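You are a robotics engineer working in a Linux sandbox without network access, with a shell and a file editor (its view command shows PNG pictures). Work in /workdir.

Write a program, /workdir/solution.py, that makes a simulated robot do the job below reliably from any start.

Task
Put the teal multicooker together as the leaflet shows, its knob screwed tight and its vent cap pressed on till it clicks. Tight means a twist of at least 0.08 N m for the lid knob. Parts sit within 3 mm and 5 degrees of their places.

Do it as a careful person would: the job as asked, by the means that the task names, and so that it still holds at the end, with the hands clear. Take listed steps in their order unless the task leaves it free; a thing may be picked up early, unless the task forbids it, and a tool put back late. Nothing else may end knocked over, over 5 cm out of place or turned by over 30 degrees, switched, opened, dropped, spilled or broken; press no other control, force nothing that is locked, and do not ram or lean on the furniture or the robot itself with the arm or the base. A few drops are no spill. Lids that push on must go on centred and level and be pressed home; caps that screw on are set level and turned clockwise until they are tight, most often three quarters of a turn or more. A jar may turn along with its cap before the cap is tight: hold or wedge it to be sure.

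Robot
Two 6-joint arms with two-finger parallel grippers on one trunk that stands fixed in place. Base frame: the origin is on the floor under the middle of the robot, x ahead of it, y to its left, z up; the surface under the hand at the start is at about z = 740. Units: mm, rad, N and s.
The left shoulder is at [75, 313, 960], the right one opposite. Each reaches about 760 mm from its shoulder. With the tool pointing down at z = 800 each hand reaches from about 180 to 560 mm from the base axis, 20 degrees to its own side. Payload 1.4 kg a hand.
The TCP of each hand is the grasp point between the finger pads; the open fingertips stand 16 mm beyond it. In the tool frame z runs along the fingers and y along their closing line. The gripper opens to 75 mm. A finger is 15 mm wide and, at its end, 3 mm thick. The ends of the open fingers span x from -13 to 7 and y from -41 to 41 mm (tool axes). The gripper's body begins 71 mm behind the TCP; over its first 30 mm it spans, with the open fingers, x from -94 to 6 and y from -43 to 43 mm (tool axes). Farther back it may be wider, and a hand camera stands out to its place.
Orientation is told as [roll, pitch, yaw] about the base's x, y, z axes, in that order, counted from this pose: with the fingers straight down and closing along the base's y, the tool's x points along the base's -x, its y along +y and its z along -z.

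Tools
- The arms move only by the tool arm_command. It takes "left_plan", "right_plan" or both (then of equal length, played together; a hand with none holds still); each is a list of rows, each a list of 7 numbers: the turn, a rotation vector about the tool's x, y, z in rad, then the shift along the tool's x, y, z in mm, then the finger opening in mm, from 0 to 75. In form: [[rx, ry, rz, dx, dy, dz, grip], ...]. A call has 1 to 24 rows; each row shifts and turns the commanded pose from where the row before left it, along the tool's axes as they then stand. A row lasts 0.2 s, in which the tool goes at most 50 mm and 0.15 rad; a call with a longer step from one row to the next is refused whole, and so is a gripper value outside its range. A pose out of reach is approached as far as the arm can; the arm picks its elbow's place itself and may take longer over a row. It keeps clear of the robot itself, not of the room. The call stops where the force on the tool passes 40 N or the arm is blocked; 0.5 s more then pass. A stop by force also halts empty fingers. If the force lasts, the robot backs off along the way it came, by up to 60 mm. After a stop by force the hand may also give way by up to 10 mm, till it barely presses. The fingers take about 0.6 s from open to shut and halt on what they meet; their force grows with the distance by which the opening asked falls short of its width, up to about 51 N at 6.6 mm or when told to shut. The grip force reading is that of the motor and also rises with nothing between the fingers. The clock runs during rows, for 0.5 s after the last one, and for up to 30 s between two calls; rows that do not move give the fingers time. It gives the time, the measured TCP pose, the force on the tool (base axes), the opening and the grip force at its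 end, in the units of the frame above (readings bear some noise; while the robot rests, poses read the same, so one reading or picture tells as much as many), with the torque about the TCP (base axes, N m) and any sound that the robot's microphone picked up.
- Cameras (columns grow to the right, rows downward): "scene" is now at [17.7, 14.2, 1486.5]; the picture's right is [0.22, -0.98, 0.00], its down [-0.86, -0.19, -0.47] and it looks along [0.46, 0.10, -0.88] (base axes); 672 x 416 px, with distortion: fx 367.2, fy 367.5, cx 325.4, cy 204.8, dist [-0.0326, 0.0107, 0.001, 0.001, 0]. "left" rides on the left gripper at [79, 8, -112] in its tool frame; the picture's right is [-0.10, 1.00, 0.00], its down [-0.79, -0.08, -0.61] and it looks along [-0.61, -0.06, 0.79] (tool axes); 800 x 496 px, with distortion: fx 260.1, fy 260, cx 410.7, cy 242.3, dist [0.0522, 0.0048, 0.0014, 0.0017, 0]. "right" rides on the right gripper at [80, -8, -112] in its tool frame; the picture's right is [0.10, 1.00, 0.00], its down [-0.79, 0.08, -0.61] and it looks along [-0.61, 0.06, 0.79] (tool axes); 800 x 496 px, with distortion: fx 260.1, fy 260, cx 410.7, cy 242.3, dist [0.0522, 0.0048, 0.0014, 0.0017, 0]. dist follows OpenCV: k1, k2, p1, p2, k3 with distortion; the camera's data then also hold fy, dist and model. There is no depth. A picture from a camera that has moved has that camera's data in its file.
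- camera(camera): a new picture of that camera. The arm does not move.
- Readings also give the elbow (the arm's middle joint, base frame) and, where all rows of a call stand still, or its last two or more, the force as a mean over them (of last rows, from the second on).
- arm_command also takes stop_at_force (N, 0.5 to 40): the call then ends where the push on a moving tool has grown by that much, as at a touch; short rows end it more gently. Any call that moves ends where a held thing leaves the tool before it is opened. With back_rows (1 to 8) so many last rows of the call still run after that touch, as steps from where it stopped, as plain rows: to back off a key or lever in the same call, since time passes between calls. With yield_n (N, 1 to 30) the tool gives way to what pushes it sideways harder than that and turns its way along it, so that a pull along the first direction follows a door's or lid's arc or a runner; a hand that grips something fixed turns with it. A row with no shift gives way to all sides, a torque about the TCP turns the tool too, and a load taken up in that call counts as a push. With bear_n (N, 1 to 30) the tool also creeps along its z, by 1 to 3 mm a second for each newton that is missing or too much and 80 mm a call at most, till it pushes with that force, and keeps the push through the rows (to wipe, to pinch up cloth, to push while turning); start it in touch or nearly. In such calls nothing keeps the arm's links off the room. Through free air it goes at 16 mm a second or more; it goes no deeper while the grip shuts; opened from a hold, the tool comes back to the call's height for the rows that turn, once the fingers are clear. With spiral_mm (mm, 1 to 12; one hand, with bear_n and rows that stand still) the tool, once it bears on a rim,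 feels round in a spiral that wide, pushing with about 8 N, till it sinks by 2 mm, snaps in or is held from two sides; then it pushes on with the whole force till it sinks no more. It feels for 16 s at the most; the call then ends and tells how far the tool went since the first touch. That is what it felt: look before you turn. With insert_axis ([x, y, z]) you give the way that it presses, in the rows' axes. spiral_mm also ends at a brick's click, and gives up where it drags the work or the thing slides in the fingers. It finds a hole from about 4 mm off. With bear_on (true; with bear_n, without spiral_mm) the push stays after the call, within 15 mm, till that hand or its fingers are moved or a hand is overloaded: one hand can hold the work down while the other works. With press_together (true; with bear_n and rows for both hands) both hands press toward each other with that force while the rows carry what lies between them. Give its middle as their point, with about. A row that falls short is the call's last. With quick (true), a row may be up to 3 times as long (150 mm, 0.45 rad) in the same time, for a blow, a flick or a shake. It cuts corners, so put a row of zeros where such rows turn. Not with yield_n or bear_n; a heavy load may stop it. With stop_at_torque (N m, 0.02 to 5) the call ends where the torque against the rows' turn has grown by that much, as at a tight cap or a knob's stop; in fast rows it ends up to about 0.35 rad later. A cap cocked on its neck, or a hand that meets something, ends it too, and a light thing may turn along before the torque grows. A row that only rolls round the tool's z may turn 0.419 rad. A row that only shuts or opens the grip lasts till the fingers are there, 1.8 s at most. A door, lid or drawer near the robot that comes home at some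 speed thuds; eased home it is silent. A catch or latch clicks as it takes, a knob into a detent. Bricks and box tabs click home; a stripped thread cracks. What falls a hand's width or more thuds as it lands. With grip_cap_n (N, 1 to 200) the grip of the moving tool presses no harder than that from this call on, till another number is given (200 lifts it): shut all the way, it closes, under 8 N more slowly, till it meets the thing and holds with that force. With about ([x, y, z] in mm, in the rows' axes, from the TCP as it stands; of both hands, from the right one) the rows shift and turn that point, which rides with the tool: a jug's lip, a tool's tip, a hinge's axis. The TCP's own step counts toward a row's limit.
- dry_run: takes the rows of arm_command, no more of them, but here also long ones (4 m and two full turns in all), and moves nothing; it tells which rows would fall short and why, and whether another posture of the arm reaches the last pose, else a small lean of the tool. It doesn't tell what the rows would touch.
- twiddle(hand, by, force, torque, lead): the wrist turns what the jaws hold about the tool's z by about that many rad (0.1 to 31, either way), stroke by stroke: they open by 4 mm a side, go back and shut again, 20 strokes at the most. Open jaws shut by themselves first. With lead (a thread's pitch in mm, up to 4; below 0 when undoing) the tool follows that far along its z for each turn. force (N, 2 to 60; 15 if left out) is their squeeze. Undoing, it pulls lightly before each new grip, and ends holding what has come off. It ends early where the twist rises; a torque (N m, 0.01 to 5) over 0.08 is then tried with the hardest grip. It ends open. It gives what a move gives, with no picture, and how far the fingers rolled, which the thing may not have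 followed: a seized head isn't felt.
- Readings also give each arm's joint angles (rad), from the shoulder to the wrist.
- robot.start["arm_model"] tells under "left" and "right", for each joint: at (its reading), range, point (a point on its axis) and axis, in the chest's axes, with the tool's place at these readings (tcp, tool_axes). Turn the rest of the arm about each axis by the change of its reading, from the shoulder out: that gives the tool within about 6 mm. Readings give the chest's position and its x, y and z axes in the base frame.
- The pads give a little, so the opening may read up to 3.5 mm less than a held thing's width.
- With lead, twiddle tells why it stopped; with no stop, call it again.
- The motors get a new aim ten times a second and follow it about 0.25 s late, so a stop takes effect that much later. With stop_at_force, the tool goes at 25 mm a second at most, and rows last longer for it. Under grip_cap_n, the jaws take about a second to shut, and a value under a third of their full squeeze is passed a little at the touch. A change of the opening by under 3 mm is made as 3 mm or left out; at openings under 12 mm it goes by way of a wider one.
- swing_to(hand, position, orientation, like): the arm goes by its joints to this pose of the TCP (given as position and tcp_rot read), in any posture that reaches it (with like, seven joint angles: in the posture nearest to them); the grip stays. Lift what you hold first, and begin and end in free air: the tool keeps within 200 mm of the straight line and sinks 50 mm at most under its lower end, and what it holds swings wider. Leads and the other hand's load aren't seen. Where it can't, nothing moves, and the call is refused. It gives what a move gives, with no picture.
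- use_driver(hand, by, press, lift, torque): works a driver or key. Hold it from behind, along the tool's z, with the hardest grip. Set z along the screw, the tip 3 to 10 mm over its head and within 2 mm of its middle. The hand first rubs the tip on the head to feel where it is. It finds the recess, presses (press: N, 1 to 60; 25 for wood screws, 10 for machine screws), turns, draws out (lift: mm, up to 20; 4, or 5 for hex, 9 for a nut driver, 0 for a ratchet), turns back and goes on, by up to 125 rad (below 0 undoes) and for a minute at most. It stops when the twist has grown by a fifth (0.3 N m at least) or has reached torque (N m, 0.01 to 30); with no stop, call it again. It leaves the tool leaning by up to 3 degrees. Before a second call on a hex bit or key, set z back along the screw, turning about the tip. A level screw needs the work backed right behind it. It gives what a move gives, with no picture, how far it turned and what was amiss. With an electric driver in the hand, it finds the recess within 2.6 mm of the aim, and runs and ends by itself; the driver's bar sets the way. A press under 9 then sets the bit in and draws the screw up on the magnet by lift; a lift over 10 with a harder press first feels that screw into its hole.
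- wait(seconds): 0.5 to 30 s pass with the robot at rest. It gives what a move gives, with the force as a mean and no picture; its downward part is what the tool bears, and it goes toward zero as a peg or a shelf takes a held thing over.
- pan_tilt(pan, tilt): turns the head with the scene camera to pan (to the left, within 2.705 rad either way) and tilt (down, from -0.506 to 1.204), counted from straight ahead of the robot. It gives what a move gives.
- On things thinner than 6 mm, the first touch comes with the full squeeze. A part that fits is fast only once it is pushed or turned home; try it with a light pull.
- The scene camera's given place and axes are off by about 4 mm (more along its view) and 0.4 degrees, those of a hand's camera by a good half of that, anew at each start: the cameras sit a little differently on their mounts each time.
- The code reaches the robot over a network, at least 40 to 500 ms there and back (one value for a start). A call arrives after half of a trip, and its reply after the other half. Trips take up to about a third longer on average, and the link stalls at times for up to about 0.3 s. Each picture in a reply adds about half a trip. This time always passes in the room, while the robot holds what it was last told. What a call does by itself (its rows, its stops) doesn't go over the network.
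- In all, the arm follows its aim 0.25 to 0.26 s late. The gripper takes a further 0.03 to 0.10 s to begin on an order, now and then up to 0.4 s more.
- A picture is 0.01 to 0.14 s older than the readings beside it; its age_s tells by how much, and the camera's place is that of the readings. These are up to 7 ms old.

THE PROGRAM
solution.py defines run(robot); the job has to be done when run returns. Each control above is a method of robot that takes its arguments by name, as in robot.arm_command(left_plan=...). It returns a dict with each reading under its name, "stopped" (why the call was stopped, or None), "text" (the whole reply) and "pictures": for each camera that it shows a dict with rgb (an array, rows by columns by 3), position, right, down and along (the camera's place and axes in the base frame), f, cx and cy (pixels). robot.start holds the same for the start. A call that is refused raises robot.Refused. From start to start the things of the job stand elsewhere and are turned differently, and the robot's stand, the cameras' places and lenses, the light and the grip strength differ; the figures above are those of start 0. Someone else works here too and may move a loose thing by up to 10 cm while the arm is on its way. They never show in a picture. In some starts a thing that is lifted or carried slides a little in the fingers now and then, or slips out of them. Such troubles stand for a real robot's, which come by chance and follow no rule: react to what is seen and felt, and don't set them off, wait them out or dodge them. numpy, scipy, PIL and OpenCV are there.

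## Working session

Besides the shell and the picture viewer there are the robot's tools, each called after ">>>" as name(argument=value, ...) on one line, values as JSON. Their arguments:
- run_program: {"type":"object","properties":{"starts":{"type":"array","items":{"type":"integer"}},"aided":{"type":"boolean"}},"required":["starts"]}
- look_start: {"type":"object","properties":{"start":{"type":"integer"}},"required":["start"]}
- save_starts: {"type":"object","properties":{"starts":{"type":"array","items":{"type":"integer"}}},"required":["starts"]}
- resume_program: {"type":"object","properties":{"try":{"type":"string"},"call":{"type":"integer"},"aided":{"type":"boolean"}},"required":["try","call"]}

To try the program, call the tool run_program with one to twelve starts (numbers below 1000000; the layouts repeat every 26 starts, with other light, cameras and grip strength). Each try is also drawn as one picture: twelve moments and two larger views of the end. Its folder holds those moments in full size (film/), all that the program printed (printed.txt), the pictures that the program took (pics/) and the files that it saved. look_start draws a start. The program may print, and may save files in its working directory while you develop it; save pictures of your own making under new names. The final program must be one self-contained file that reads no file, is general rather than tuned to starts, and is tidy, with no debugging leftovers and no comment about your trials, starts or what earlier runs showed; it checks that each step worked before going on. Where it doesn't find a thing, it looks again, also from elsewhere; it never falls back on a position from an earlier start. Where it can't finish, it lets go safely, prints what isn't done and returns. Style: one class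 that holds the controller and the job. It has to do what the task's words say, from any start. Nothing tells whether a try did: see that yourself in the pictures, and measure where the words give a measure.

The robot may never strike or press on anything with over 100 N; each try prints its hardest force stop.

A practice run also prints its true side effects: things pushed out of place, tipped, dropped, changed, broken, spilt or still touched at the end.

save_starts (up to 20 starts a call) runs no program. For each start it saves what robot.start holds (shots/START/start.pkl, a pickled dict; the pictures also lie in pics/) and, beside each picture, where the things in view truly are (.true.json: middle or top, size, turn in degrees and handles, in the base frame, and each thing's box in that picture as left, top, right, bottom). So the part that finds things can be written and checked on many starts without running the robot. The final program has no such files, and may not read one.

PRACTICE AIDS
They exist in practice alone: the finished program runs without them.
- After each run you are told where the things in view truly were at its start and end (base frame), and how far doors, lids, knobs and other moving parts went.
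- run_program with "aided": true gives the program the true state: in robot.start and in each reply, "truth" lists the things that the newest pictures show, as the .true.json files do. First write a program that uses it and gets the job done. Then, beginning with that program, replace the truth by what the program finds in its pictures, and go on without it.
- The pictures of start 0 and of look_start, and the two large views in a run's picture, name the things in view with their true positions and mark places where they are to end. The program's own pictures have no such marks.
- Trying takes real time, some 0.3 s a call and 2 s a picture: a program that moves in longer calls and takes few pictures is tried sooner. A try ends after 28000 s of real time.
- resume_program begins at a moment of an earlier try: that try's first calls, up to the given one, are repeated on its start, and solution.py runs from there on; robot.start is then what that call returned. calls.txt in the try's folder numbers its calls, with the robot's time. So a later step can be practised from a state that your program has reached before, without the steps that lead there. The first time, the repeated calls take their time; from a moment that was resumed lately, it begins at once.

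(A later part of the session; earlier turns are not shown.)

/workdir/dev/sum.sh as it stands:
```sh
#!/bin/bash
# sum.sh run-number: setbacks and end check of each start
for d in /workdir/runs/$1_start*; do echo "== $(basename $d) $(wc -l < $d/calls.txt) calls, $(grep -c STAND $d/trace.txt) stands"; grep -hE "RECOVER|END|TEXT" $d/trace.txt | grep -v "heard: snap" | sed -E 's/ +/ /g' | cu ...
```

```bash
cd /workdir; dev/sum.sh 042 200 8; awk '$1>=76 && $1<=135' runs/042_start241/trace.txt | grep -v "ONSEAT" | sed -E 's/ +/ /g; s/bias \[[^]]*\]//' | cut -c1-220 | head -60
```

```text
== 042_start241 268 calls, 1 stands
 78 TEXT stopped in row 17 (right hand): the held thing left the tool; the commanded pose is now the measured one ['stopped in row 17 (right hand): the held thing left the tool; the commanded pose is 
 78 RECOVER Setback: the rack slipped out of the fingers.
123 RECOVER Setback: the rack isn't where it was.
133 RECOVER Setback: the rack isn't where it was.
175 RECOVER Setback: the rack can't be found.
180 RECOVER Setback: the rack isn't where it was.
224 RECOVER Setback: the rack isn't where it was.
266 RECOVER Setback: the rack can't be found.
Not done: putting the rack in its place, putting the basket in its place, putting the lid in its pla
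== 042_start243 556 calls, 1 stands
556 END pot[0.8 +0] rac[1.5 +1] bas[0.6 +0] lid[0.6 +0 y+0] cap[0.7 +0] kno[0.6 +0] cup[0.4 +0 y+0] pad[1.4 +0 y+0]
== 042_start244 567 calls, 1 stands
415 RECOVER Setback: the knob isn't down in its place.
478 TEXT stopped in row 1 (left hand): the force on the tool passed its limit at 40 N (the readings are from after the stop); the commanded pose is now the measured one ['stopped in row 1 (left hand):
478 RECOVER Setback: the left hand is held up.
479 TEXT stopped in row 3 (left hand): the force on the tool passed its limit at 40 N (the readings are from after the stop); the commanded pose is now the measured one ['stopped in row 3 (left hand):
567 END pot[1.1 +0] rac[2.9 +1] bas[0.9 +0] lid[1.9 +0 y+0] cap[2.3 +0] kno[1.9 +0] cup[0.4 +0 y+0] pad[1.2 +0 y+0]
== 042_start247 489 calls, 1 stands
489 END pot[0.5 +0] rac[1.2 +1] bas[0.5 +0] lid[1.1 +0 y+0] cap[1.1 +0] kno[1.1 +0] cup[1.2 +0 y+0] pad[0.3 +0 y+0]
== 042_start250 559 calls, 1 stands
 69 RECOVER Setback: the rack isn't where it was.
 90 RECOVER Setback: the pot isn't where it was.
559 END pot[1.2 +0] rac[2.3 +1] bas[1.3 +0] lid[1.3 +0 y+0] cap[1.6 +0] kno[1.3 +0] cup[1.2 +0 y+0] pad[1.1 +0 y+0]
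== 042_start251 508 calls, 2 stands
508 END pot[1.6 +0] rac[0.7 +1] bas[1.4 +0] lid[1.9 +0 y+0] cap[1.0 +0] kno[1.9 +0] cup[0.3 +0 y+0] pad[1.0 +0 y+0]
== 042_start254 532 calls, 1 stands
162 TEXT stopped in row 8 (left hand): the held thing left the tool; the commanded pose is now the measured one ['stopped in row 8 (left hand): the held thing left the tool; the commanded pose is now 
162 RECOVER Setback: the lid slipped out of the fingers.
532 END pot[0.3 +0] rac[1.3 +1] bas[1.2 +0] lid[0.3 +0 y-2] cap[0.5 +0] kno[0.3 +0] cup[1.5 +0 y+0] pad[0.3 +0 y+0]
== 042_start255 528 calls, 1 stands
112 RECOVER Setback: the basket isn't where it was.
528 END pot[1.5 +0] rac[2.0 +1] bas[0.5 +0] lid[0.5 +0 y+0] cap[0.8 +0] kno[0.5 +0] cup[0.4 +0 y+0] pad[1.0 +0 y+0]
== 042_start256 549 calls, 1 stands
549 END pot[2.0 +0] rac[2.0 +1] bas[1.4 +0] lid[1.4 +0 y+0] cap[2.1 +0] kno[1.4 +0] cup[0.5 +0 y+0] pad[1.9 +0 y+0]
== 042_start257 484 calls, 1 stands
484 END pot[1.5 +0] rac[0.6 +1] bas[0.6 +0] lid[0.7 +0 y+0] cap[1.2 +0] kno[0.7 +0] cup[0.9 +0 y+0] pad[1.4 +0 y+1]
 76 slide r miss [-0.1 -1. -1.7]  push 0.5 
 77 look right rac0.94 kno0.76 | rack [ 541.7 -247.2 760.1] inhand [11.2 0.1 36.1] [ 0. -0.1 0.2] ERR [ 0.7 -5.3 4.1] ttilt 0
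 77 INSERT rack
 78 TEXT stopped in row 17 (right hand): the held thing left the tool; the commanded pose is now the measured one ['stopped in row 17 (right hand): the held thing left the tool; the commanded pose is now the measured one
 78 FORGET rack
 78 RECOVER Setback: the rack slipped out of the fingers.
 81 look scene coo0.79 pot0.90 lid0.88 bas0.85 pad0.94 cup0.99 kno0.20 cap0.99 
 81 FORGET knob
 81 FOUND scene rack [ 478.2 -100.9 740. ] yaw 0 share 0.68 [468.0, -97.0, 779.0]
 82 travel left [ -0.8 10.8 167.2 138.4 158.3 -2. ] 
 83 look left coo0.70 pot0.85 pad0.93 bas0.90 lid0.86 rac0.33 
 85 travel right [ 3.4 13.5 164.5 141. 153.8 2.3] 
 86 look right coo0.72 lid0.79 pot0.66 rac0.54 bas0.58 
 88 travel left [ 76.8 9.1 169. 138.2 158.4 -2.9] 
 89 look left coo0.68 pot0.81 bas0.74 lid0.81 rac0.23 
 91 travel right [ 78.5 14.8 163.6 141.1 153. -2. ] 
 92 look right coo0.65 pot0.99 lid0.83 rac0.59 
 94 travel left [ 13.1 16.5 161.1 138.7 158.2 -127.8] 
 95 look left coo0.64 pot0.86 bas0.94 
 97 travel right [ 17.2 19.6 157.7 141.9 153.3 -124.1] 
 98 look right lid0.79 rac0.34 
101 travel left [ 90.8 14.8 162.4 138.5 158.7 -128.6] 
102 look left coo0.95 pot0.74 lid0.88 rac0.36 
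106 travel right [ 92.5 20.5 156.7 141.7 153.1 -127.3] 
107 look right coo0.67 pot0.88 bas0.71 pad0.76 cup0.97 
110 travel left [-14.5 16.8 160.6 138.8 158.2 123.8] 
111 look left bas0.90 pad0.94 cup0.96 
113 travel right [-10.2 18.1 159.8 140.9 153.2 127.7] 
114 look right 
116 travel left [ 63. 15.7 161.6 138.9 158.6 122.8] 
117 look left coo0.68 pot0.80 lid0.84 rac0.31 bas0.41 
119 travel right [ 65.2 19.6 157.9 141.1 153.8 124.6] 
120 look right coo0.72 pot0.53 lid0.79 rac0.53 bas0.63 
120 TAKE rack left cost 2.8 heading 345 kind 0 tilt 32 spot None yaw 45 t 98
122 travel left [ 80.8 103.6 88.9 74.6 130.9 46.5] 
123 look left rac0.28 | rack [ 478.4 -100.8 740. ] ERR [ 10.4 -3.8 -10. ] ttilt 20
123 FORGET rack
123 RECOVER Setback: the rack isn't where it was.
126 look scene coo0.79 pot0.88 lid0.87 bas0.85 pad0.95 cup0.99 cap0.99 
126 FOUND scene rack [ 477.6 -100.7 740. ] yaw 0 share 0.67 [468.0, -97.0, 779.0]
127 travel left [ -0.7 10.4 167.9 137.9 158.3 -2. ] 
128 look left coo0.78 pot0.84 pad0.89 bas0.89 lid0.87 rac0.37 
130 travel right [ 3.4 11.8 167.2 139.5 153.4 1.5] 
131 look right coo0.70 lid0.78 pot0.79 rac0.52 bas0.58 
131 FOUND right knob [ 204.6 -243.9 740. ] yaw 0 share 0.72 [504.0, -91.0, 755.0]
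131 TAKE rack right cost 4.5 heading 0 kind 0 tilt 40 spot None yaw 150 t 102
132 travel right [ 54.6 52.3 187.7 16.2 119.8 42. ] 
133 look right rac0.30 | rack [ 477.7 -100.7 740. ] ERR [ 9.7 -3.7 -10. ] ttilt 20
133 FORGET rack
133 RECOVER Setback: the rack isn't where it was.
```

View /workdir/runs/042_start241/film.png

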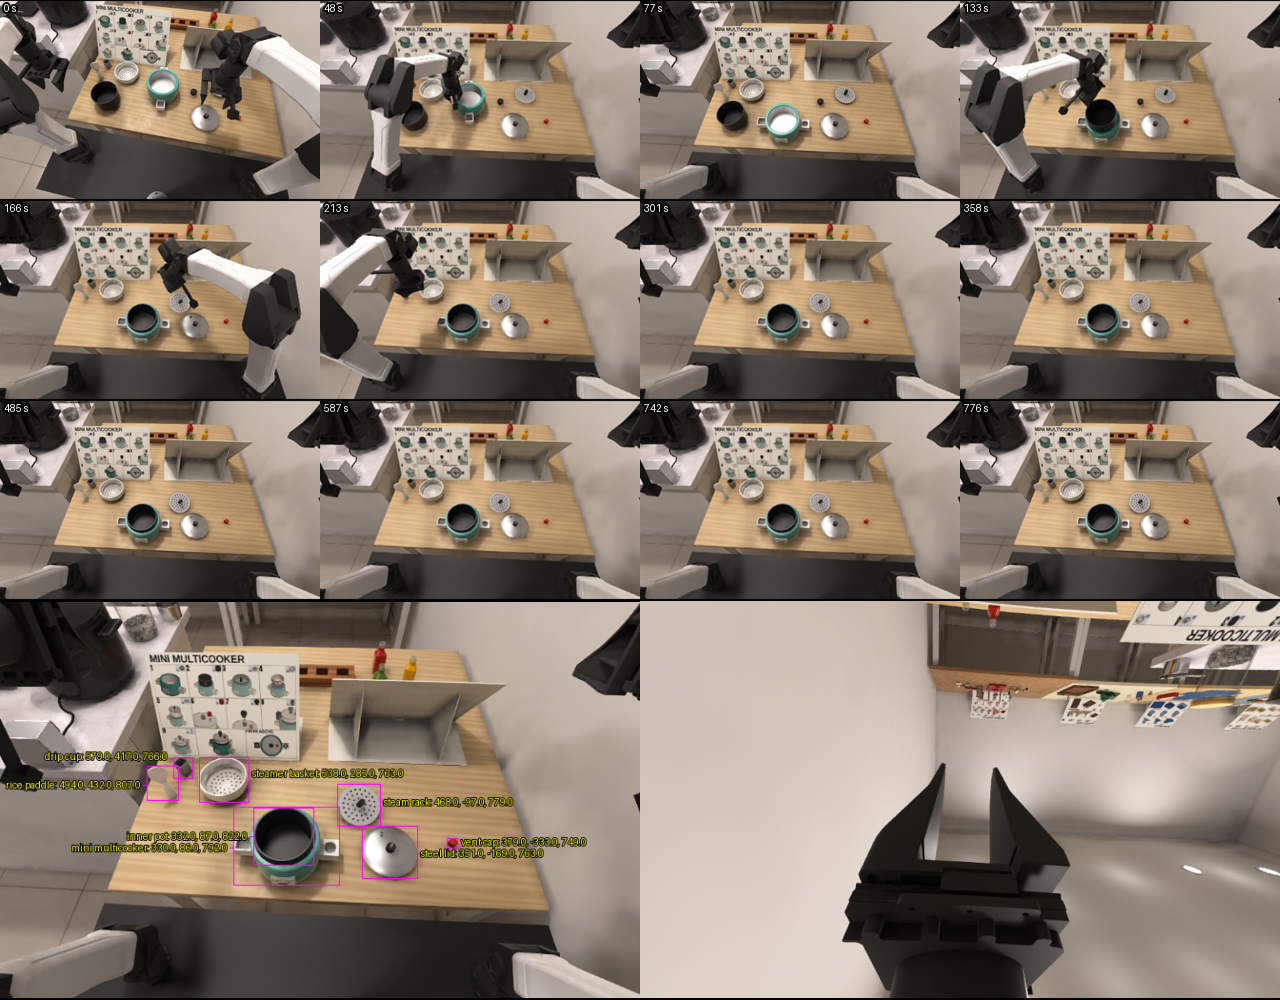

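```bash
cd /workdir && ls && wc -l src/*.py && cat mk.sh && ls runs | tail -15
```

```text
__pycache__
dev
final_v1.py
final_v2.py
final_v2_untested.py
layouts.txt
m0.png
m1.png
m2.png
mk.sh
pics
runs
shots
solution.py
src
start0
tab.py
v.png
   294 src/a_head.py
   602 src/b_see.py
   168 src/c_find.py
   311 src/d_plan.py
   137 src/e_move.py
   450 src/f_job.py
     4 src/z_run.py
  1966 total
#!/bin/bash
# usage: mk.sh [dev files...]  (no args: final program)
cd /workdir && cat src/[a-y]_*.py "$@" > solution.py && python3 -m py_compile solution.py && wc -l solution.py
040_start2010
040_start2011
040_start2012
041_start2009
041_start2012
042_start241
042_start243
042_start244
042_start247
042_start250
042_start251
042_start254
042_start255
042_start256
042_start257
```

```bash
cd /workdir && cat src/a_head.py src/b_see.py
```

```text
"""Puts the mini multicooker together in the order of its leaflet.

Every part is a small solid model. The models are fitted to the edges in the
pictures, and one Kalman filter holds the parts' poses together with the errors
of the arms and cameras, so the arms are calibrated as they work. Grasps and
paths are planned on the same models. Units are mm, rad and N; poses are 4 x 4
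matrices, and a part's origin is the middle of its underside.
"""
import itertools
from collections import namedtuple
from functools import partial
from types import SimpleNamespace

import cv2
import numpy as np
from scipy.spatial import ConvexHull
from scipy.spatial.transform import Rotation

HANDS = ("left", "right")
TABLE_Z, TABLE_WIDTH = 740.0, 1045.0
DEG = np.pi / 180
UP = np.array([0.0, 0.0, 1.0])
FINGERS_DOWN = np.diag([-1.0, 1.0, -1.0])


# ------------------------------------------------------------------ poses

def turn(vector):
    """The matrix of a rotation vector, or of each in an array of them."""
    return Rotation.from_rotvec(np.nan_to_num(np.reshape(vector, (-1, 3)))).as_matrix().reshape(np.shape(vector) + (3,))


def turn_of(matrix):
    return Rotation.from_matrix(matrix).as_rotvec()


def frame(position=(0, 0, 0), axes=np.eye(3)):
    position, axes = np.asarray(position, float), np.asarray(axes, float)
    pose = np.zeros(np.broadcast_shapes(position.shape[:-1], axes.shape[:-2]) + (4, 4))
    pose[..., :3, :3], pose[..., :3, 3], pose[..., 3, 3] = axes, position, 1
    return pose


def upright(position, yaw=0.0):
    return frame(position, turn(np.multiply.outer(yaw, UP)))


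def invert(pose):
    return np.linalg.inv(pose)


def carry(pose, points):
    """Points (n x 3) taken through one pose or a stack of poses."""
    return np.asarray(points, float) @ np.swapaxes(pose[..., :3, :3], -1, -2) + pose[..., None, :3, 3]


def twist(six):
    return frame(six[:3], turn(six[3:]))


def twist_of(pose):
    return np.r_[pose[:3, 3], turn_of(pose[:3, :3])]


def adjoint(pose):
    """Takes a twist in the pose's own axes into the frame in which the pose is told."""
    axes = pose[:3, :3]
    return np.block([[axes, np.cross(pose[:3, 3], axes.T).T], [np.zeros((3, 3)), axes]])


def shifted(pose, by):
    return frame(by) @ pose


def between(start, end, share):
    step = turn_of(start[:3, :3].T @ end[:3, :3])
    return frame(start[:3, 3] + share * (end[:3, 3] - start[:3, 3]), start[:3, :3] @ turn(share * step))


def along(corners, shares):
    """Points on the line through the corners (rows), from share 0 at the first to 1 at the last."""
    return np.array([np.interp(shares, np.linspace(0, 1, len(corners)), column) for column in corners.T]).T


def table_grid(xs, ys):
    return np.array(list(itertools.product(xs, ys, [TABLE_Z])))


def yaw_of(pose):
    return np.arctan2(pose[1, 0] - pose[0, 1], pose[0, 0] + pose[1, 1])


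def tilt_of(pose):
    return np.arccos(np.clip(pose[2, 2], -1, 1))


def wrap(angle, period=2 * np.pi):
    return (angle + period / 2) % period - period / 2


def norm(vectors):
    return np.linalg.norm(vectors, axis=-1)


# ----------------------------------------------------------------- solids

WOOD, TEAL, RED, BLACK, WHITE, STEEL, LINING, GREY, SHADE, ROBOT = range(10)
COLOURS = np.array([[217, 184, 128], [80, 145, 128], [160, 45, 30], [35, 34, 32], [205, 195, 175], [170, 163, 150],
                    [170, 163, 150], [92, 84, 72], [108, 102, 94], [35, 34, 32]], float)


def lathe(*profile, x=0.0):
    """A turned solid about an upright axis; each (r, z, colour) starts a stretch of its profile."""
    return [("cone", x, *a[:2], *b[:2], a[2]) for a, b in zip(profile, profile[1:])]


def hull(corners, colour, lines=()):
    planes = np.unique(ConvexHull(corners).equations.round(6), axis=0)
    return [("hull", planes, colour, np.array(corners, float), list(lines))]


def prism(outline, low, high, colour, axis=0):
    """A convex outline, drawn out along an axis."""
    ends = [[np.insert(np.array(corner, float), axis, level) for corner in outline] for level in (low, high)]
    lines = [(end[i - 1], end[i]) for end in ends for i in range(len(outline))]
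    return hull(ends[0] + ends[1], colour, lines + (list(zip(*ends)) if len(outline) <= 8 else []))


def box(x0, x1, y0, y1, z0, z1, colour):
    return prism([(y0, z0), (y1, z0), (y1, z1), (y0, z1)], x0, x1, colour)


def solid(pieces):
    cones = np.array([p[1:] for p in pieces if p[0] == "cone"], float).reshape(-1, 6)
    hulls = [p[1:] for p in pieces if p[0] == "hull"]
    rings = np.unique(np.vstack([cones[:, :3], cones[:, [0, 3, 4]]]), axis=0)
    around = np.arange(24) * 15 * DEG
    corners = np.vstack([h[2] for h in hulls] + [
        np.c_[x + r * np.cos(around), r * np.sin(around), np.full(24, z)] for x, r, z in rings])
    middle = (corners.min(0) + corners.max(0)) / 2
    return SimpleNamespace(
        cones=cones, hulls=[h[:2] for h in hulls], rings=rings[rings[:, 1] > 0], corners=corners,
        lines=np.array([line for h in hulls for line in h[3]], float).reshape(-1, 2, 3),
        middle=middle, size=norm(corners - middle).max() + 1, height=corners[:, 2].max())


def first_hit(shape, eye, rays):
    """How far each unit ray from the eye runs till it meets the solid, and the colour there."""
    depth, colour = np.full(len(rays), np.inf), np.full(len(rays), WOOD)
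    near = np.flatnonzero(norm(np.cross(rays, shape.middle - eye)) < shape.size)
    if not len(near):
        return depth, colour
    rays, found, colours = rays[near], [], []
    with np.errstate(all="ignore"):
        x, r0, z0, r1, z1, paint = shape.cones.T
        dr, dz = r1 - r0, z1 - z0
        u, v, w = rays.T[:, :, None]
        lift = dz * r0 + dr * (eye[2] - z0)
        a = dz ** 2 * (u * u + v * v) - (dr * w) ** 2
        b = dz ** 2 * ((eye[0] - x) * u + eye[1] * v) - lift * dr * w
        c = dz ** 2 * ((eye[0] - x) ** 2 + eye[1] ** 2) - lift ** 2
        root = np.sqrt(np.where(dz == 0, 0, b * b - a * c))
        for t in ((-b - root) / a, (-b + root) / a):
            r, z = np.hypot(eye[0] - x + t * u, eye[1] + t * v), eye[2] + t * w
            share = np.where(dz == 0, (r - r0) / dr, (z - z0) / dz)
            found.append(np.where((share >= 0) & (share <= 1) & (t > 0), t, np.inf))
            colours.extend(paint)
        for planes, paint in shape.hulls:
            slope = rays @ planes[:, :3].T
            t = -(planes[:, :3] @ eye + planes[:, 3]) / slope
            enter, leave = np.where(slope < 0, t, 0).max(1), np.where(slope >= 0, t, np.inf).min(1)
            found.append(np.where((enter < leave) & (enter > 0), enter, np.inf)[:, None])
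            colours.append(paint)
    found = np.hstack(found)
    depth[near], colour[near] = found.min(1), np.array(colours)[found.argmin(1)]
    return depth, colour


def distance_to(shape, points):
    """Distance of points from the solid's surface."""
    x, r0, z0, r1, z1, _ = shape.cones.T
    r = np.hypot(points[..., :1] - x, points[..., 1:2]) - r0
    z = points[..., 2:] - z0
    share = np.clip((r * (r1 - r0) + z * (z1 - z0)) / ((r1 - r0) ** 2 + (z1 - z0) ** 2), 0, 1)
    gap = np.hypot(r - share * (r1 - r0), z - share * (z1 - z0)).min(-1, initial=np.inf)
    for planes, _ in shape.hulls:
        over = points @ planes[:, :3].T + planes[:, 3]
        gap = np.minimum(gap, norm(np.maximum(over, 0)) if len(planes) == 6 else over.max(-1))
    return gap


def outline_points(shape, eye, spacing):
    """Points, with their directions, on all that may show as an edge from the eye."""
    points, directions, lines = [], [], list(shape.lines)
    for x, r, z in shape.rings:
        count = int(np.clip(2 * np.pi * r / spacing, 10, 90))
        angle = np.arctan2(eye[1], eye[0] - x) + np.arange(count) * 2 * np.pi / count
        points.append(np.c_[x + r * np.cos(angle), r * np.sin(angle), np.full(count, z)])
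        directions.append(np.c_[-np.sin(angle), np.cos(angle), np.zeros(count)])
    for x, r0, z0, r1, z1, _ in shape.cones:
        if abs(z1 - z0) > max(4, abs(r1 - r0)):
            grazing = (r0 + (r1 - r0) * (eye[2] - z0) / (z1 - z0)) / np.hypot(eye[0] - x, eye[1])
            for side in (-1, 1) if abs(grazing) < 1 else ():
                angle = np.arctan2(eye[1], eye[0] - x) + side * np.arccos(grazing)
                lines.append(np.array([[x + r * np.cos(angle), r * np.sin(angle), z]
                                       for r, z in ((r0, z0), (r1, z1))]))
    for start, end in lines:
        length = norm(end - start)
        count = int(min(length / spacing + 0.7, 16))
        points.append(start + np.outer((np.arange(count) + 0.5) / max(count, 1), end - start))
        directions.append(np.tile((end - start) / length, (count, 1)))
    return np.vstack(points), np.vstack(directions)


HOLDER_X, HOLDER_TOP, VENT_X, VENT_TOP = 104.0, 60.0, 43.1, 28.7
BLADE = [(8.5, 74), (18.8, 91), (22, 101), (21.7, 111), (19.8, 123), (15.8, 130), (9, 134.3)]
CUP = np.array([(1, -0.82), (1, 0.82), (0.82, 1), (-0.82, 1), (-1, 0.82), (-1, -0.82), (-0.82, -1), (0.82, -1)])
LID = lathe((0, 0, STEEL), (61, 0, STEEL), (61, 7, STEEL), (69, 7, STEEL), (69, 9.6, STEEL), (42, 16, STEEL),
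            (11, 18, BLACK), (11, 34, BLACK), (2.9, 34, STEEL), (2.9, 46, STEEL), (0, 46))
CAP = [(0, 0, RED), (10, 0, RED), (10, 16, RED), (8.5, 17.7, RED), (0, 17.7, RED)]
KNOB = [(0, 0, BLACK), (11, 0, BLACK), (11, 16, BLACK), (16.7, 16, BLACK), (16.7, 26.4, BLACK), (14.1, 29.9, BLACK),
        (0, 29.9, BLACK)]
CAP_ON_LID = lathe(*[(r, z + 18, colour) for r, z, colour in CAP], x=VENT_X)
KNOB_ON_LID = lathe(*[(r, z + 34, colour) for r, z, colour in KNOB[1:]])
SHAPES = {
    "cooker": solid(
        lathe((79.8, 4, TEAL), (79.8, 102.7, TEAL), (77.7, 104.8, TEAL), (66.6, 104.8, TEAL), (66.6, 101.2, LINING),
              (66.6, 38, LINING), (0, 38))
        + box(-125, -77, -21, 21, 30, HOLDER_TOP, WHITE) + box(77, 125, -21, 21, 30, HOLDER_TOP, WHITE)
        + box(-HOLDER_X - 17, -HOLDER_X + 17, -17, 17, HOLDER_TOP - 0.1, HOLDER_TOP + 0.1, SHADE)
        + lathe((14, HOLDER_TOP + 0.1, SHADE), (0, HOLDER_TOP + 0.1), x=HOLDER_X)
        + box(-27.5, 27.5, -85, -74, 22, 62, WHITE)),
    "pot": solid(lathe((0, 0, BLACK), (64, 0, BLACK), (65.5, 3, BLACK), (65.5, 85, BLACK), (62.2, 85, BLACK),
                       (62.2, 4, BLACK), (0, 4))),
    "rack": solid(lathe((0, 9, STEEL), (57.6, 9, STEEL), (57.6, 11.4, STEEL), (7.9, 11.4, BLACK),
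                        (7.9, 49, BLACK), (0, 49))),
    "basket": solid(lathe((0, 0, WHITE), (56, 0, WHITE), (60, 17, WHITE), (67, 18, WHITE), (67, 46, WHITE),
                          (62.5, 46, WHITE), (62.5, 22, WHITE), (53, 4, WHITE), (0, 4))),
    "lid": solid(LID + lathe((4.6, 15, GREY), (4.6, VENT_TOP - 1, STEEL), (2.6, VENT_TOP, BLACK), (0, VENT_TOP),
                             x=VENT_X)),
    "cap": solid(lathe(*CAP)),
    "knob": solid(lathe(*KNOB)),
    "cup": solid(prism(14.7 * CUP, 0.9, 51.9, GREY, axis=2) + prism(12.6 * CUP, 51.8, 52, BLACK, axis=2)),
    "paddle": solid(lathe((0, 0.4, WHITE), (12.7, 0.4, WHITE), (12.7, 21, WHITE), (8.3, 74, WHITE), (0, 74))
                    + prism(BLADE + [(-y, z) for y, z in reversed(BLADE)], -1.7, 1.7, WHITE)),
}
# The lid once each of these has become a part of it.
LID_WITH = {"cap": solid(LID + CAP_ON_LID), "knob": solid(LID[:-3] + CAP_ON_LID + KNOB_ON_LID)}
# The turn after which a part looks the same again; 0 for a round one.
PERIODS = {"cooker": 360 * DEG, "lid": 360 * DEG, "cup": 90 * DEG, "paddle": 180 * DEG}

# The finger on the tool's +y side, with its pad at y = 0: sections (z, back edge, thickness), the solid
# between them, and the two edges of it that the hand camera sees.
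SECTIONS = [(16.5, -8, 2.6), (-12, -28, 8.5), (-40, -60, 22), (-70, -92, 27)]
FINGER = solid([piece for pair in zip(SECTIONS, SECTIONS[1:]) for piece in hull(
    [(x, y, z) for z, back, thick in pair for x in (7.5, back) for y in (-0.3, thick)], ROBOT)])
FINGER_EDGES = [((6.5, 2.9, 12), (6.5, 7.1, -10)), ((-10.5, 0.4, 12), (-29.7, 0.4, -16))]
RAIL = solid(box(-92, 9, -62, 62, -95, -60, ROBOT))

# How a part is held: the pads' middle at this distance from its axis and height, the width between the
# fingers, their opening around it, the hand's headings in the part's frame and its best tilt (degrees), and a
# surcharge.
Grip = namedtuple("Grip", "radius height width opening headings tilt cost", defaults=(range(0, 360, 15), 10, 0.0))
GRIPS = {
    "cooker": [Grip(73.5, 84, 13.5, 34)],
    "pot": [Grip(63.8, 78, 3.3, 22)],
    "rack": [Grip(0, 30, 15.4, 34), Grip(0, 41, 15.4, 34, cost=2.0)],
    "basket": [Grip(64.8, 33, 4.5, 22)],
    "lid": [Grip(0, 30, 22, 40)],
    "cap": [Grip(0, 13, 20, 38)],
    "knob": [Grip(0, 23, 33, 52)],
    "cup": [Grip(0, 40, 29.6, 46, (0, 90, 180, 270), 38), Grip(0, 45, 29.6, 46, (0, 90, 180, 270), 38, 2.0)],
    "paddle": [Grip(0, 104, 3.5, 26, (90, 270)), Grip(0, 116, 3.5, 26, (90, 270), cost=2.0),
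               Grip(0, 112, 3.5, 44, (60, 75, 105, 120, 240, 255, 285, 300), cost=12.0)],
}
LID_BY_KNOB = [Grip(0, 57, 33, 52)]
PAD = np.array([-1.0, 0.0, 9.0])
WEIGHTS = {"cooker": 9.0, "pot": 1.5, "rack": 0.5, "basket": 0.7, "lid": 1.0}

# The leaflet's parts in their order: the part that each goes on, its place there, its height above that place
# where it meets the rim or pin that takes it, and where it comes to rest if it isn't pressed or screwed.
Seat = namedtuple("Seat", "under place entry proud", defaults=(0.0,))
SEATS = {
    "pot": Seat("cooker", (0, 0, 39.5), 65.3),
    "rack": Seat("pot", (0, 0, 4.4), 80.6),
    "basket": Seat("pot", (0, 0, 67), 18),
    "lid": Seat("basket", (0, 0, 39), 7),
    "cap": Seat("lid", (VENT_X, 0, 18), 10.7, 1.0),
    "knob": Seat("lid", (0, 0, 34), 12, 4.0),
    "cup": Seat("cooker", (-HOLDER_X, 0, 34.7), 25.3),
    "paddle": Seat("cooker", (HOLDER_X, 0, 34.7), 25.3),
}
KNOB_PITCH = 1.0
KNOB_HEIGHT = sum(SEATS[name].place[2] for name in ("pot", "basket", "lid", "knob"))


Setback = RuntimeError


class Assembler:
    """The controller and the job."""

    def __init__(self, robot):
        self.robot = robot
        self.random = np.random.default_rng(0)
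        self.bounds = None
        self.gains = {}
        self.heard = ""
        self.searched = False
        self.front_lead = 0.0
        self.arms = {hand: self.make_arm(hand, robot.start) for hand in HANDS}
        self.parts = {name: self.make_part(name, 54 + 6 * i + np.arange(6)) for i, name in enumerate(SHAPES)}
        self.start_filter()

    def make_part(self, name, rows):
        """pose is None while the part is lost or merged into the lid, and last is where it was before. aimed tells
        whether its turn is sure, enough is the share of its edges that a close look has to show, and refuted lists
        the places where that failed."""
        return SimpleNamespace(
            name=name, rows=rows, shape=SHAPES[name], grips=GRIPS[name], period=PERIODS.get(name, 0.0), pose=None,
            last=None, refuted=[], riders=[], holder=None, aimed=False, seated=False, merged=False, proud=0.0,
< truncated lines 322-655 >
...n SimpleNamespace(points=points, directions=directions, change=change,
                               either=np.select([dark | vivid, wooden], [0, 0.4], 0.7),
                               trust=np.select([faint, dark | vivid | wooden], [0.4, 1.0], 0.7))

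    def projected(self, view, edges, relative):
        """The edges' pixels, their normals, and how the pixels move with a twist of the part."""
        pixels = self.pixels(view, carry(relative, edges.points))
        moves = [np.eye(3)[k] for k in range(3)] + [np.cross(np.eye(3)[k], edges.points) for k in range(3)]
        slope = np.stack([(self.pixels(view, carry(relative, edges.points + 1e-4 * move)) - pixels) / 1e-4
                          for move in moves], -1)
        along = np.einsum("nij,nj->ni", slope[..., :3], edges.directions)
        return pixels, along[:, ::-1] * [1, -1] / np.maximum(norm(along), 1e-9)[:, None], slope

    def evidence(self, view, edges, pixels, normals, level=0):
        """How strongly the picture shows each edge at its row of pixels."""
        right, down = (self.sample(image, pixels) for image in view.slopes[level])
        nx, ny = normals.T[:, :, None, None]
        across, along = right * nx + down * ny, right * ny - down * nx
        change, either = edges.change[:, None], edges.either[:, None]
        signed = (across * change).sum(-1) - 0.5 * np.abs((along * change).sum(-1))
        return np.maximum(signed, either * np.maximum(np.abs(across[..., 0]) - 0.5 * np.abs(along[..., 0]), 0))

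    def nearest_edges(self, view, edges, pixels, normals, window):
        """The distance along its normal to each edge in the picture, and how sure that is."""
        steps = np.arange(-window - 1, window + 1.01, 0.5)
        profile = self.evidence(view, edges, pixels[:, None] + steps[:, None] * normals[:, None], normals)
        inner = profile[:, 2:-2]
        peaks = (inner >= profile[:, 1:-3]) & (inner > profile[:, 3:-1])
        merit = peaks * inner / (inner + 6) * np.exp(-0.5 * (steps[2:-2] / (0.6 * window)) ** 2)
        best, each = merit.argmax(1) + 2, np.arange(len(pixels))
        low, top, high = (profile[each, best + k] for k in (-2, 0, 2))
        offset = steps[best] + np.clip(0.5 * (low - high) / np.minimum(low - 2 * top + high, -1e-6), -0.5, 0.5)
        return offset, (merit.max(1) > 0) * top ** 2 / (top ** 2 + 2.5 ** 2)

    def rough_fit(self, view, edges, relative, cover):
        """Searches the likely twists of the part for the one that lays its edges best on the picture."""
        pixels, normals, slope = self.projected(view, edges, relative)
        values, vectors = np.linalg.eigh(cover)
        root = vectors * np.sqrt(np.maximum(values, 0))
        spread = np.sqrt(np.square(np.einsum("ni,nij->nj", normals, slope) @ root).sum(1).mean())
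        if spread < 1.0:
            return np.zeros(6)
        some = self.random.permutation(len(pixels))[:110]
        edges = SimpleNamespace(**{key: value[some] for key, value in vars(edges).items()})
        draws = 1.3 * self.random.standard_normal((int(np.clip(60 * spread ** 2, 300, 5000)), 6))
        for level, width in ((1, 3.0), (1, 1.5), (0, 0.8), (0, 0)):
            tried = pixels[some, None] + np.einsum("nij,kj->nki", slope[some] @ root, draws)
            strength = self.evidence(view, edges, tried, normals[some], level)
            merit = edges.trust @ (strength / (strength + 4)) / edges.trust.sum() - 0.004 * np.square(draws).sum(1)
            best = draws[np.argsort(-merit)[:8]]
            scatter = self.random.standard_normal((320, 6)) * min(width / spread, 0.7)
            draws = np.vstack([best, np.repeat(best, 40, 0) + scatter])
        return root @ best[0]

    def fine_fit(self, view, edges, relative, cover, change, windows):
        """Pulls the edges onto those of the picture: the twist, what the picture tells, and the share found."""
        for window in windows:
            pixels, normals, slope = self.projected(view, edges, relative @ twist(change))
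            offset, sure = self.nearest_edges(view, edges, pixels, normals, window)
            slope = np.einsum("ni,nij->nj", normals, slope)
            wanted, miss = offset + slope @ change, offset
            for _ in range(3):
                weight = edges.trust * sure / (1 + (miss / (0.3 * window)) ** 2) ** 2 / 0.8 ** 2
                information, pull = slope.T @ (slope * weight[:, None]), slope.T @ (weight * wanted)
                change = cover @ np.linalg.solve(np.eye(6) + information @ cover, pull)
                miss = wanted - slope @ change
        found, sought = edges.trust @ (sure * (np.abs(miss) < 1.1)), edges.trust.sum()
        return SimpleNamespace(change=change, information=information, pull=pull, share=found / sought, sought=sought,
                               support=found - sought / 2)

    MODEL_NOISE = np.diag([0.3, 0.3, 0.3, 0.003, 0.003, 0.004]) ** 2

    def model_noise(self, view, part, pose):
        """How far a fit may be off however well the edges agree: more from afar, and in a small part's distance."""
        sight = carry(invert(pose), [self.eye_of(view)[:3, 3]])[0] - part.shape.middle
        distance = np.r_[sight, 0, 0, 0] * 0.25 / part.shape.size
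        return self.MODEL_NOISE * max(1.0, norm(sight) / 180) ** 2 + np.outer(distance, distance)

    def slope_in_view(self, view, part):
        """How the part's pose as the camera sees it changes with the filter's rows."""
        rows = view.arm.rows if view.arm else np.arange(48, 54)
        if part.holder is view.arm and view.arm:
            rows = rows[12:18]
        elif part.holder:
            rows = np.r_[rows, part.holder.rows]
        slope = self.slope_of(lambda: invert(self.eye_of(view)) @ self.place_of(part), rows)
        slope[:, part.rows] = np.eye(6)
        return slope

    def fit(self, view, part, pose, cover):
        """Fits the part's edges near a pose; None where too little of it is in sight."""
        relative, edges = invert(self.eye_of(view)) @ pose, self.edges_of(view, part, pose)
        if edges.trust.sum() < 8:
            return None
        fit = SimpleNamespace(change=self.rough_fit(view, edges, relative, cover))
        wide = norm(relative[:3, 3]) < 4 * part.shape.size and np.trace(cover[:3, :3]) > 50
        for windows in ((8, 6, 4.5), (3.5, 2.5), (2, 2))[0 if wide else 1:]:
            edges = self.edges_of(view, part, pose @ twist(fit.change))
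            if edges.trust.sum() < 8:
                return None
            fit = self.fine_fit(view, edges, relative, cover, fit.change, windows)
        fit.pose = pose @ twist(fit.change)
        if fit.change @ np.linalg.solve(cover, fit.change) > 45:
            fit.share = min(fit.share, 0.4)
        return fit

    def cover_in_view(self, view, part):
        slope = self.slope_in_view(view, part)
        return slope, slope @ self.cover @ slope.T + self.model_noise(view, part, self.place_of(part))

    def best_fit(self, view, part, cover, tries):
        """The best of a few fits near the part's estimate."""
        best = self.fit(view, part, self.place_of(part), cover)
        for _ in range(tries - 1):
            if best and best.share < 0.72:
                other = self.fit(view, part, self.place_of(part), cover)
                best = other if other and other.share > best.share else best
        return best

    @staticmethod
    def clearly_better(fit, former):
        """Whether a fit finds far more of the part's edges, and not just by hiding the others."""
        share = fit.share * min(fit.sought / (0.9 * former.sought), 1)
        return fit.support > 5 and share > max(0.56, former.share + 0.15)

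    def measure(self, view, part, wanted=False):
        """Fits the part near its estimate and keeps a good fit; a wanted part may also have made a sudden move.

        Returns the share of its edges that were found, or None if it is out of sight.
        """
        slope, cover = self.cover_in_view(view, part)
        fit = self.best_fit(view, part, cover, 3 if wanted else 1)
        if wanted and fit and fit.share < 0.75:
            sinking = np.r_[self.place_of(part)[2, :3], 0, 0, 0] * 9.0 * bool(part.holder)
            jump = 15 ** 2 * self.slack_of(part) + np.outer(sinking, sinking)
            far = self.best_fit(view, part, cover + jump, 2)
            if far and self.clearly_better(far, fit):
                self.allow(part, jump)
                fit = far
        if fit and fit.share >= (part.enough if wanted else 0.65):
            self.update(slope, fit.information, fit.pull, self.model_noise(view, part, fit.pose))
        return fit and fit.share

    def measure_yaw(self, view, part):
        """Scores every turn that the part may have, and keeps the one that the picture clearly bears out. A turn
        that was taken as sure gives way only to a far better one nearby."""
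        scores, yaws = self.vent_scores(view, part) if part.name == "lid" else self.outline_scores(view, part)
        yaw = wrap(yaws[scores.argmax()], part.period)
        if part.aimed and (abs(yaw) > 25 * DEG or scores.max() < max(3, 2 * scores[0])):
            return
        if scores.max() > scores[np.abs(wrap(yaws - yaw, part.period)) > 25 * DEG].max(initial=0) + 1:
            self.reframe(part, upright((0, 0, 0), yaw))
            self.loosen(part, 0.5, yaw=(2 if part.shape is SHAPES["lid"] else 8) * DEG)
            view.shares[part.name] = self.measure(view, part, wanted=True)
            part.aimed |= (view.shares[part.name] or 0) >= part.enough

    def check_front(self, view):
        """Adds up how much better the pictures show the cooker as believed than back to front, and keeps the better."""
        cooker, about = self.parts["cooker"], upright((0, 0, 0), np.pi)
        fits = [self.fit(view, cooker, pose, self.MODEL_NOISE) for pose in self.place_of(cooker) @ [np.eye(4), about]]
        if all(fits):
            self.front_lead += fits[0].support - fits[1].support
        if self.front_lead < 0:
            self.reframe(cooker, about)
            self.front_lead = -self.front_lead

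    def reframe(self, part, pose):
        """Moves the part's estimate, with its uncertainty, to a pose told in its own frame."""
        part.pose, change = part.pose @ pose, adjoint(invert(pose))
        self.cover[part.rows, :] = change @ self.cover[part.rows, :]
        self.cover[:, part.rows] = self.cover[:, part.rows] @ change.T

    def vent_scores(self, view, lid):
        """For each turn of the lid, how well the vent's red cap or dark mouth shows where it would be."""
        yaws, around = np.arange(360) * DEG, np.arange(8) * 45 * DEG
        eye, places = self.eye_of(view), self.place_of(lid) @ upright((0, 0, 0), yaws)
        capped = self.parts["cap"].merged
        top, radii = (35.0, (4.0, 8.0)) if capped else (VENT_TOP, (1.2, 3.5))
        spots = [(VENT_X + out + r * np.cos(angle), r * np.sin(angle), top)
                 for out in (-1.6, -0.8, 0, 0.8, 1.6) for r in radii for angle in around]
        rgb = self.sample(view.rgb, self.pixels(view, carry(invert(eye) @ places, spots))).reshape(360, -1, 2, 8, 3)
        if capped:
            redness = (rgb[..., 0] - rgb[..., 1]) / (rgb[..., 0] + rgb[..., 1] + 30)
            return 3 * np.clip((redness - 0.15) / 0.15, 0, 1).mean((1, 2, 3)), yaws
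        mouth, lip = np.moveaxis(rgb.mean(-1), 2, 0)
        contrast = np.sort((lip - mouth) / (lip + mouth + 20), -1)[..., :2].mean(-1).max(1)
        rays = carry(places, [(VENT_X, 0, VENT_TOP)])[:, 0] - eye[:3, 3]
        return contrast / 0.07 * (self.cast(view, rays)[0] > norm(rays) - 6), yaws

    def outline_scores(self, view, part):
        """For each turn of the part, how many of its edges the picture shows."""
        self.loosen(part, 2.0)
        cover = self.cover_in_view(view, part)[1]
        cover[5, :] = cover[:, 5] = 0
        cover[5, 5] = (8 * DEG) ** 2
        pose, found = self.place_of(part), [(0.0, 0.0)]
        for yaw in np.arange(0, part.period - 1e-6, 15 * DEG):
            axes = np.kron(np.eye(2), turn(yaw * UP))
            fit = self.fit(view, part, pose @ upright((0, 0, 0), yaw), axes.T @ cover @ axes)
            if fit:
                found.append((fit.support / 2.5, yaw + fit.change[5]))
        return np.array(found).T

    def measure_fingers(self, view):
        """Finds how the hand camera sits on the hand from the edges of the fingers."""
        arm = view.arm
        lines = np.vstack([np.add(FINGER_EDGES, [0, arm.gap / 2, 0]) * [1, side, 1] for side in (-1, 1)])
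        ways = np.repeat(lines[:, 1] - lines[:, 0], 12, 0)
        points = np.repeat(lines[:, 0], 12, 0) + np.tile(np.linspace(0, 1, 12), 4)[:, None] * ways
        finger_first = np.repeat([False, True, True, False], 12)
        edges = self.expect(points, ways / norm(ways)[:, None], *np.where([finger_first, ~finger_first], ROBOT, STEEL))
        relative = invert(self.eye_of(view)) @ self.tool(arm)
        slope = self.slope_of(lambda: invert(self.eye_of(view)) @ self.tool(arm), arm.rows[12:18])
        cover = slope @ self.cover @ slope.T
        change = self.rough_fit(view, edges, relative, cover)
        fit = self.fine_fit(view, edges, relative, cover, change, (3, 2, 2))
        if fit.share > 0.75:
            self.update(slope, fit.information, fit.pull, 2 * self.MODEL_NOISE)
        return fit.share

    def slack_of(self, part):
        """The spread of the small moves that the part makes unnoticed: in the hand it sinks and swings."""
        if not part.holder:
            shift = 0.1 if part.seated else 0.35
            return np.diag([shift, shift, 0, 0, 0, 0.004 * bool(part.period)]) ** 2
        tool = invert(part.pose)
        pads, angle = carry(tool, [PAD])[0], 0.3 * DEG * (part.shape.size / 70) ** 2
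        moves = [np.r_[np.cross(pads, axis), axis] * angle for axis in tool[:3, :3].T]
        moves = np.vstack([moves, np.diag([0.08, 0.08, 0.35, 0, 0, 0])]) * [1, 1, 1, 1, 1, bool(part.period)]
        return moves.T @ moves

    def measure_all(self, view, wanted=()):
        """Measures the wanted parts and those that are well in sight, the large and near ones first."""
        back, shares = invert(self.eye_of(view)), {}
        middles = {part.name: carry(back @ self.place_of(part), [part.shape.middle]) for part in self.known_parts()}
        sizes = {name: self.parts[name].shape.size / norm(middle[0]) for name, middle in middles.items()}
        for name in sorted(sizes, key=sizes.get, reverse=True):
            part, in_sight = self.parts[name], self.sample(view.open, self.pixels(view, middles[name]))[0] > 0.9
            if name in wanted or not part.holder and (not view.arm or in_sight and sizes[name] > 0.04):
                self.allow(part, self.slack_of(part) * (1 if part.holder or part.seated else 0.2))
                shares[name] = self.measure(view, part, name in wanted)
        return shares
```

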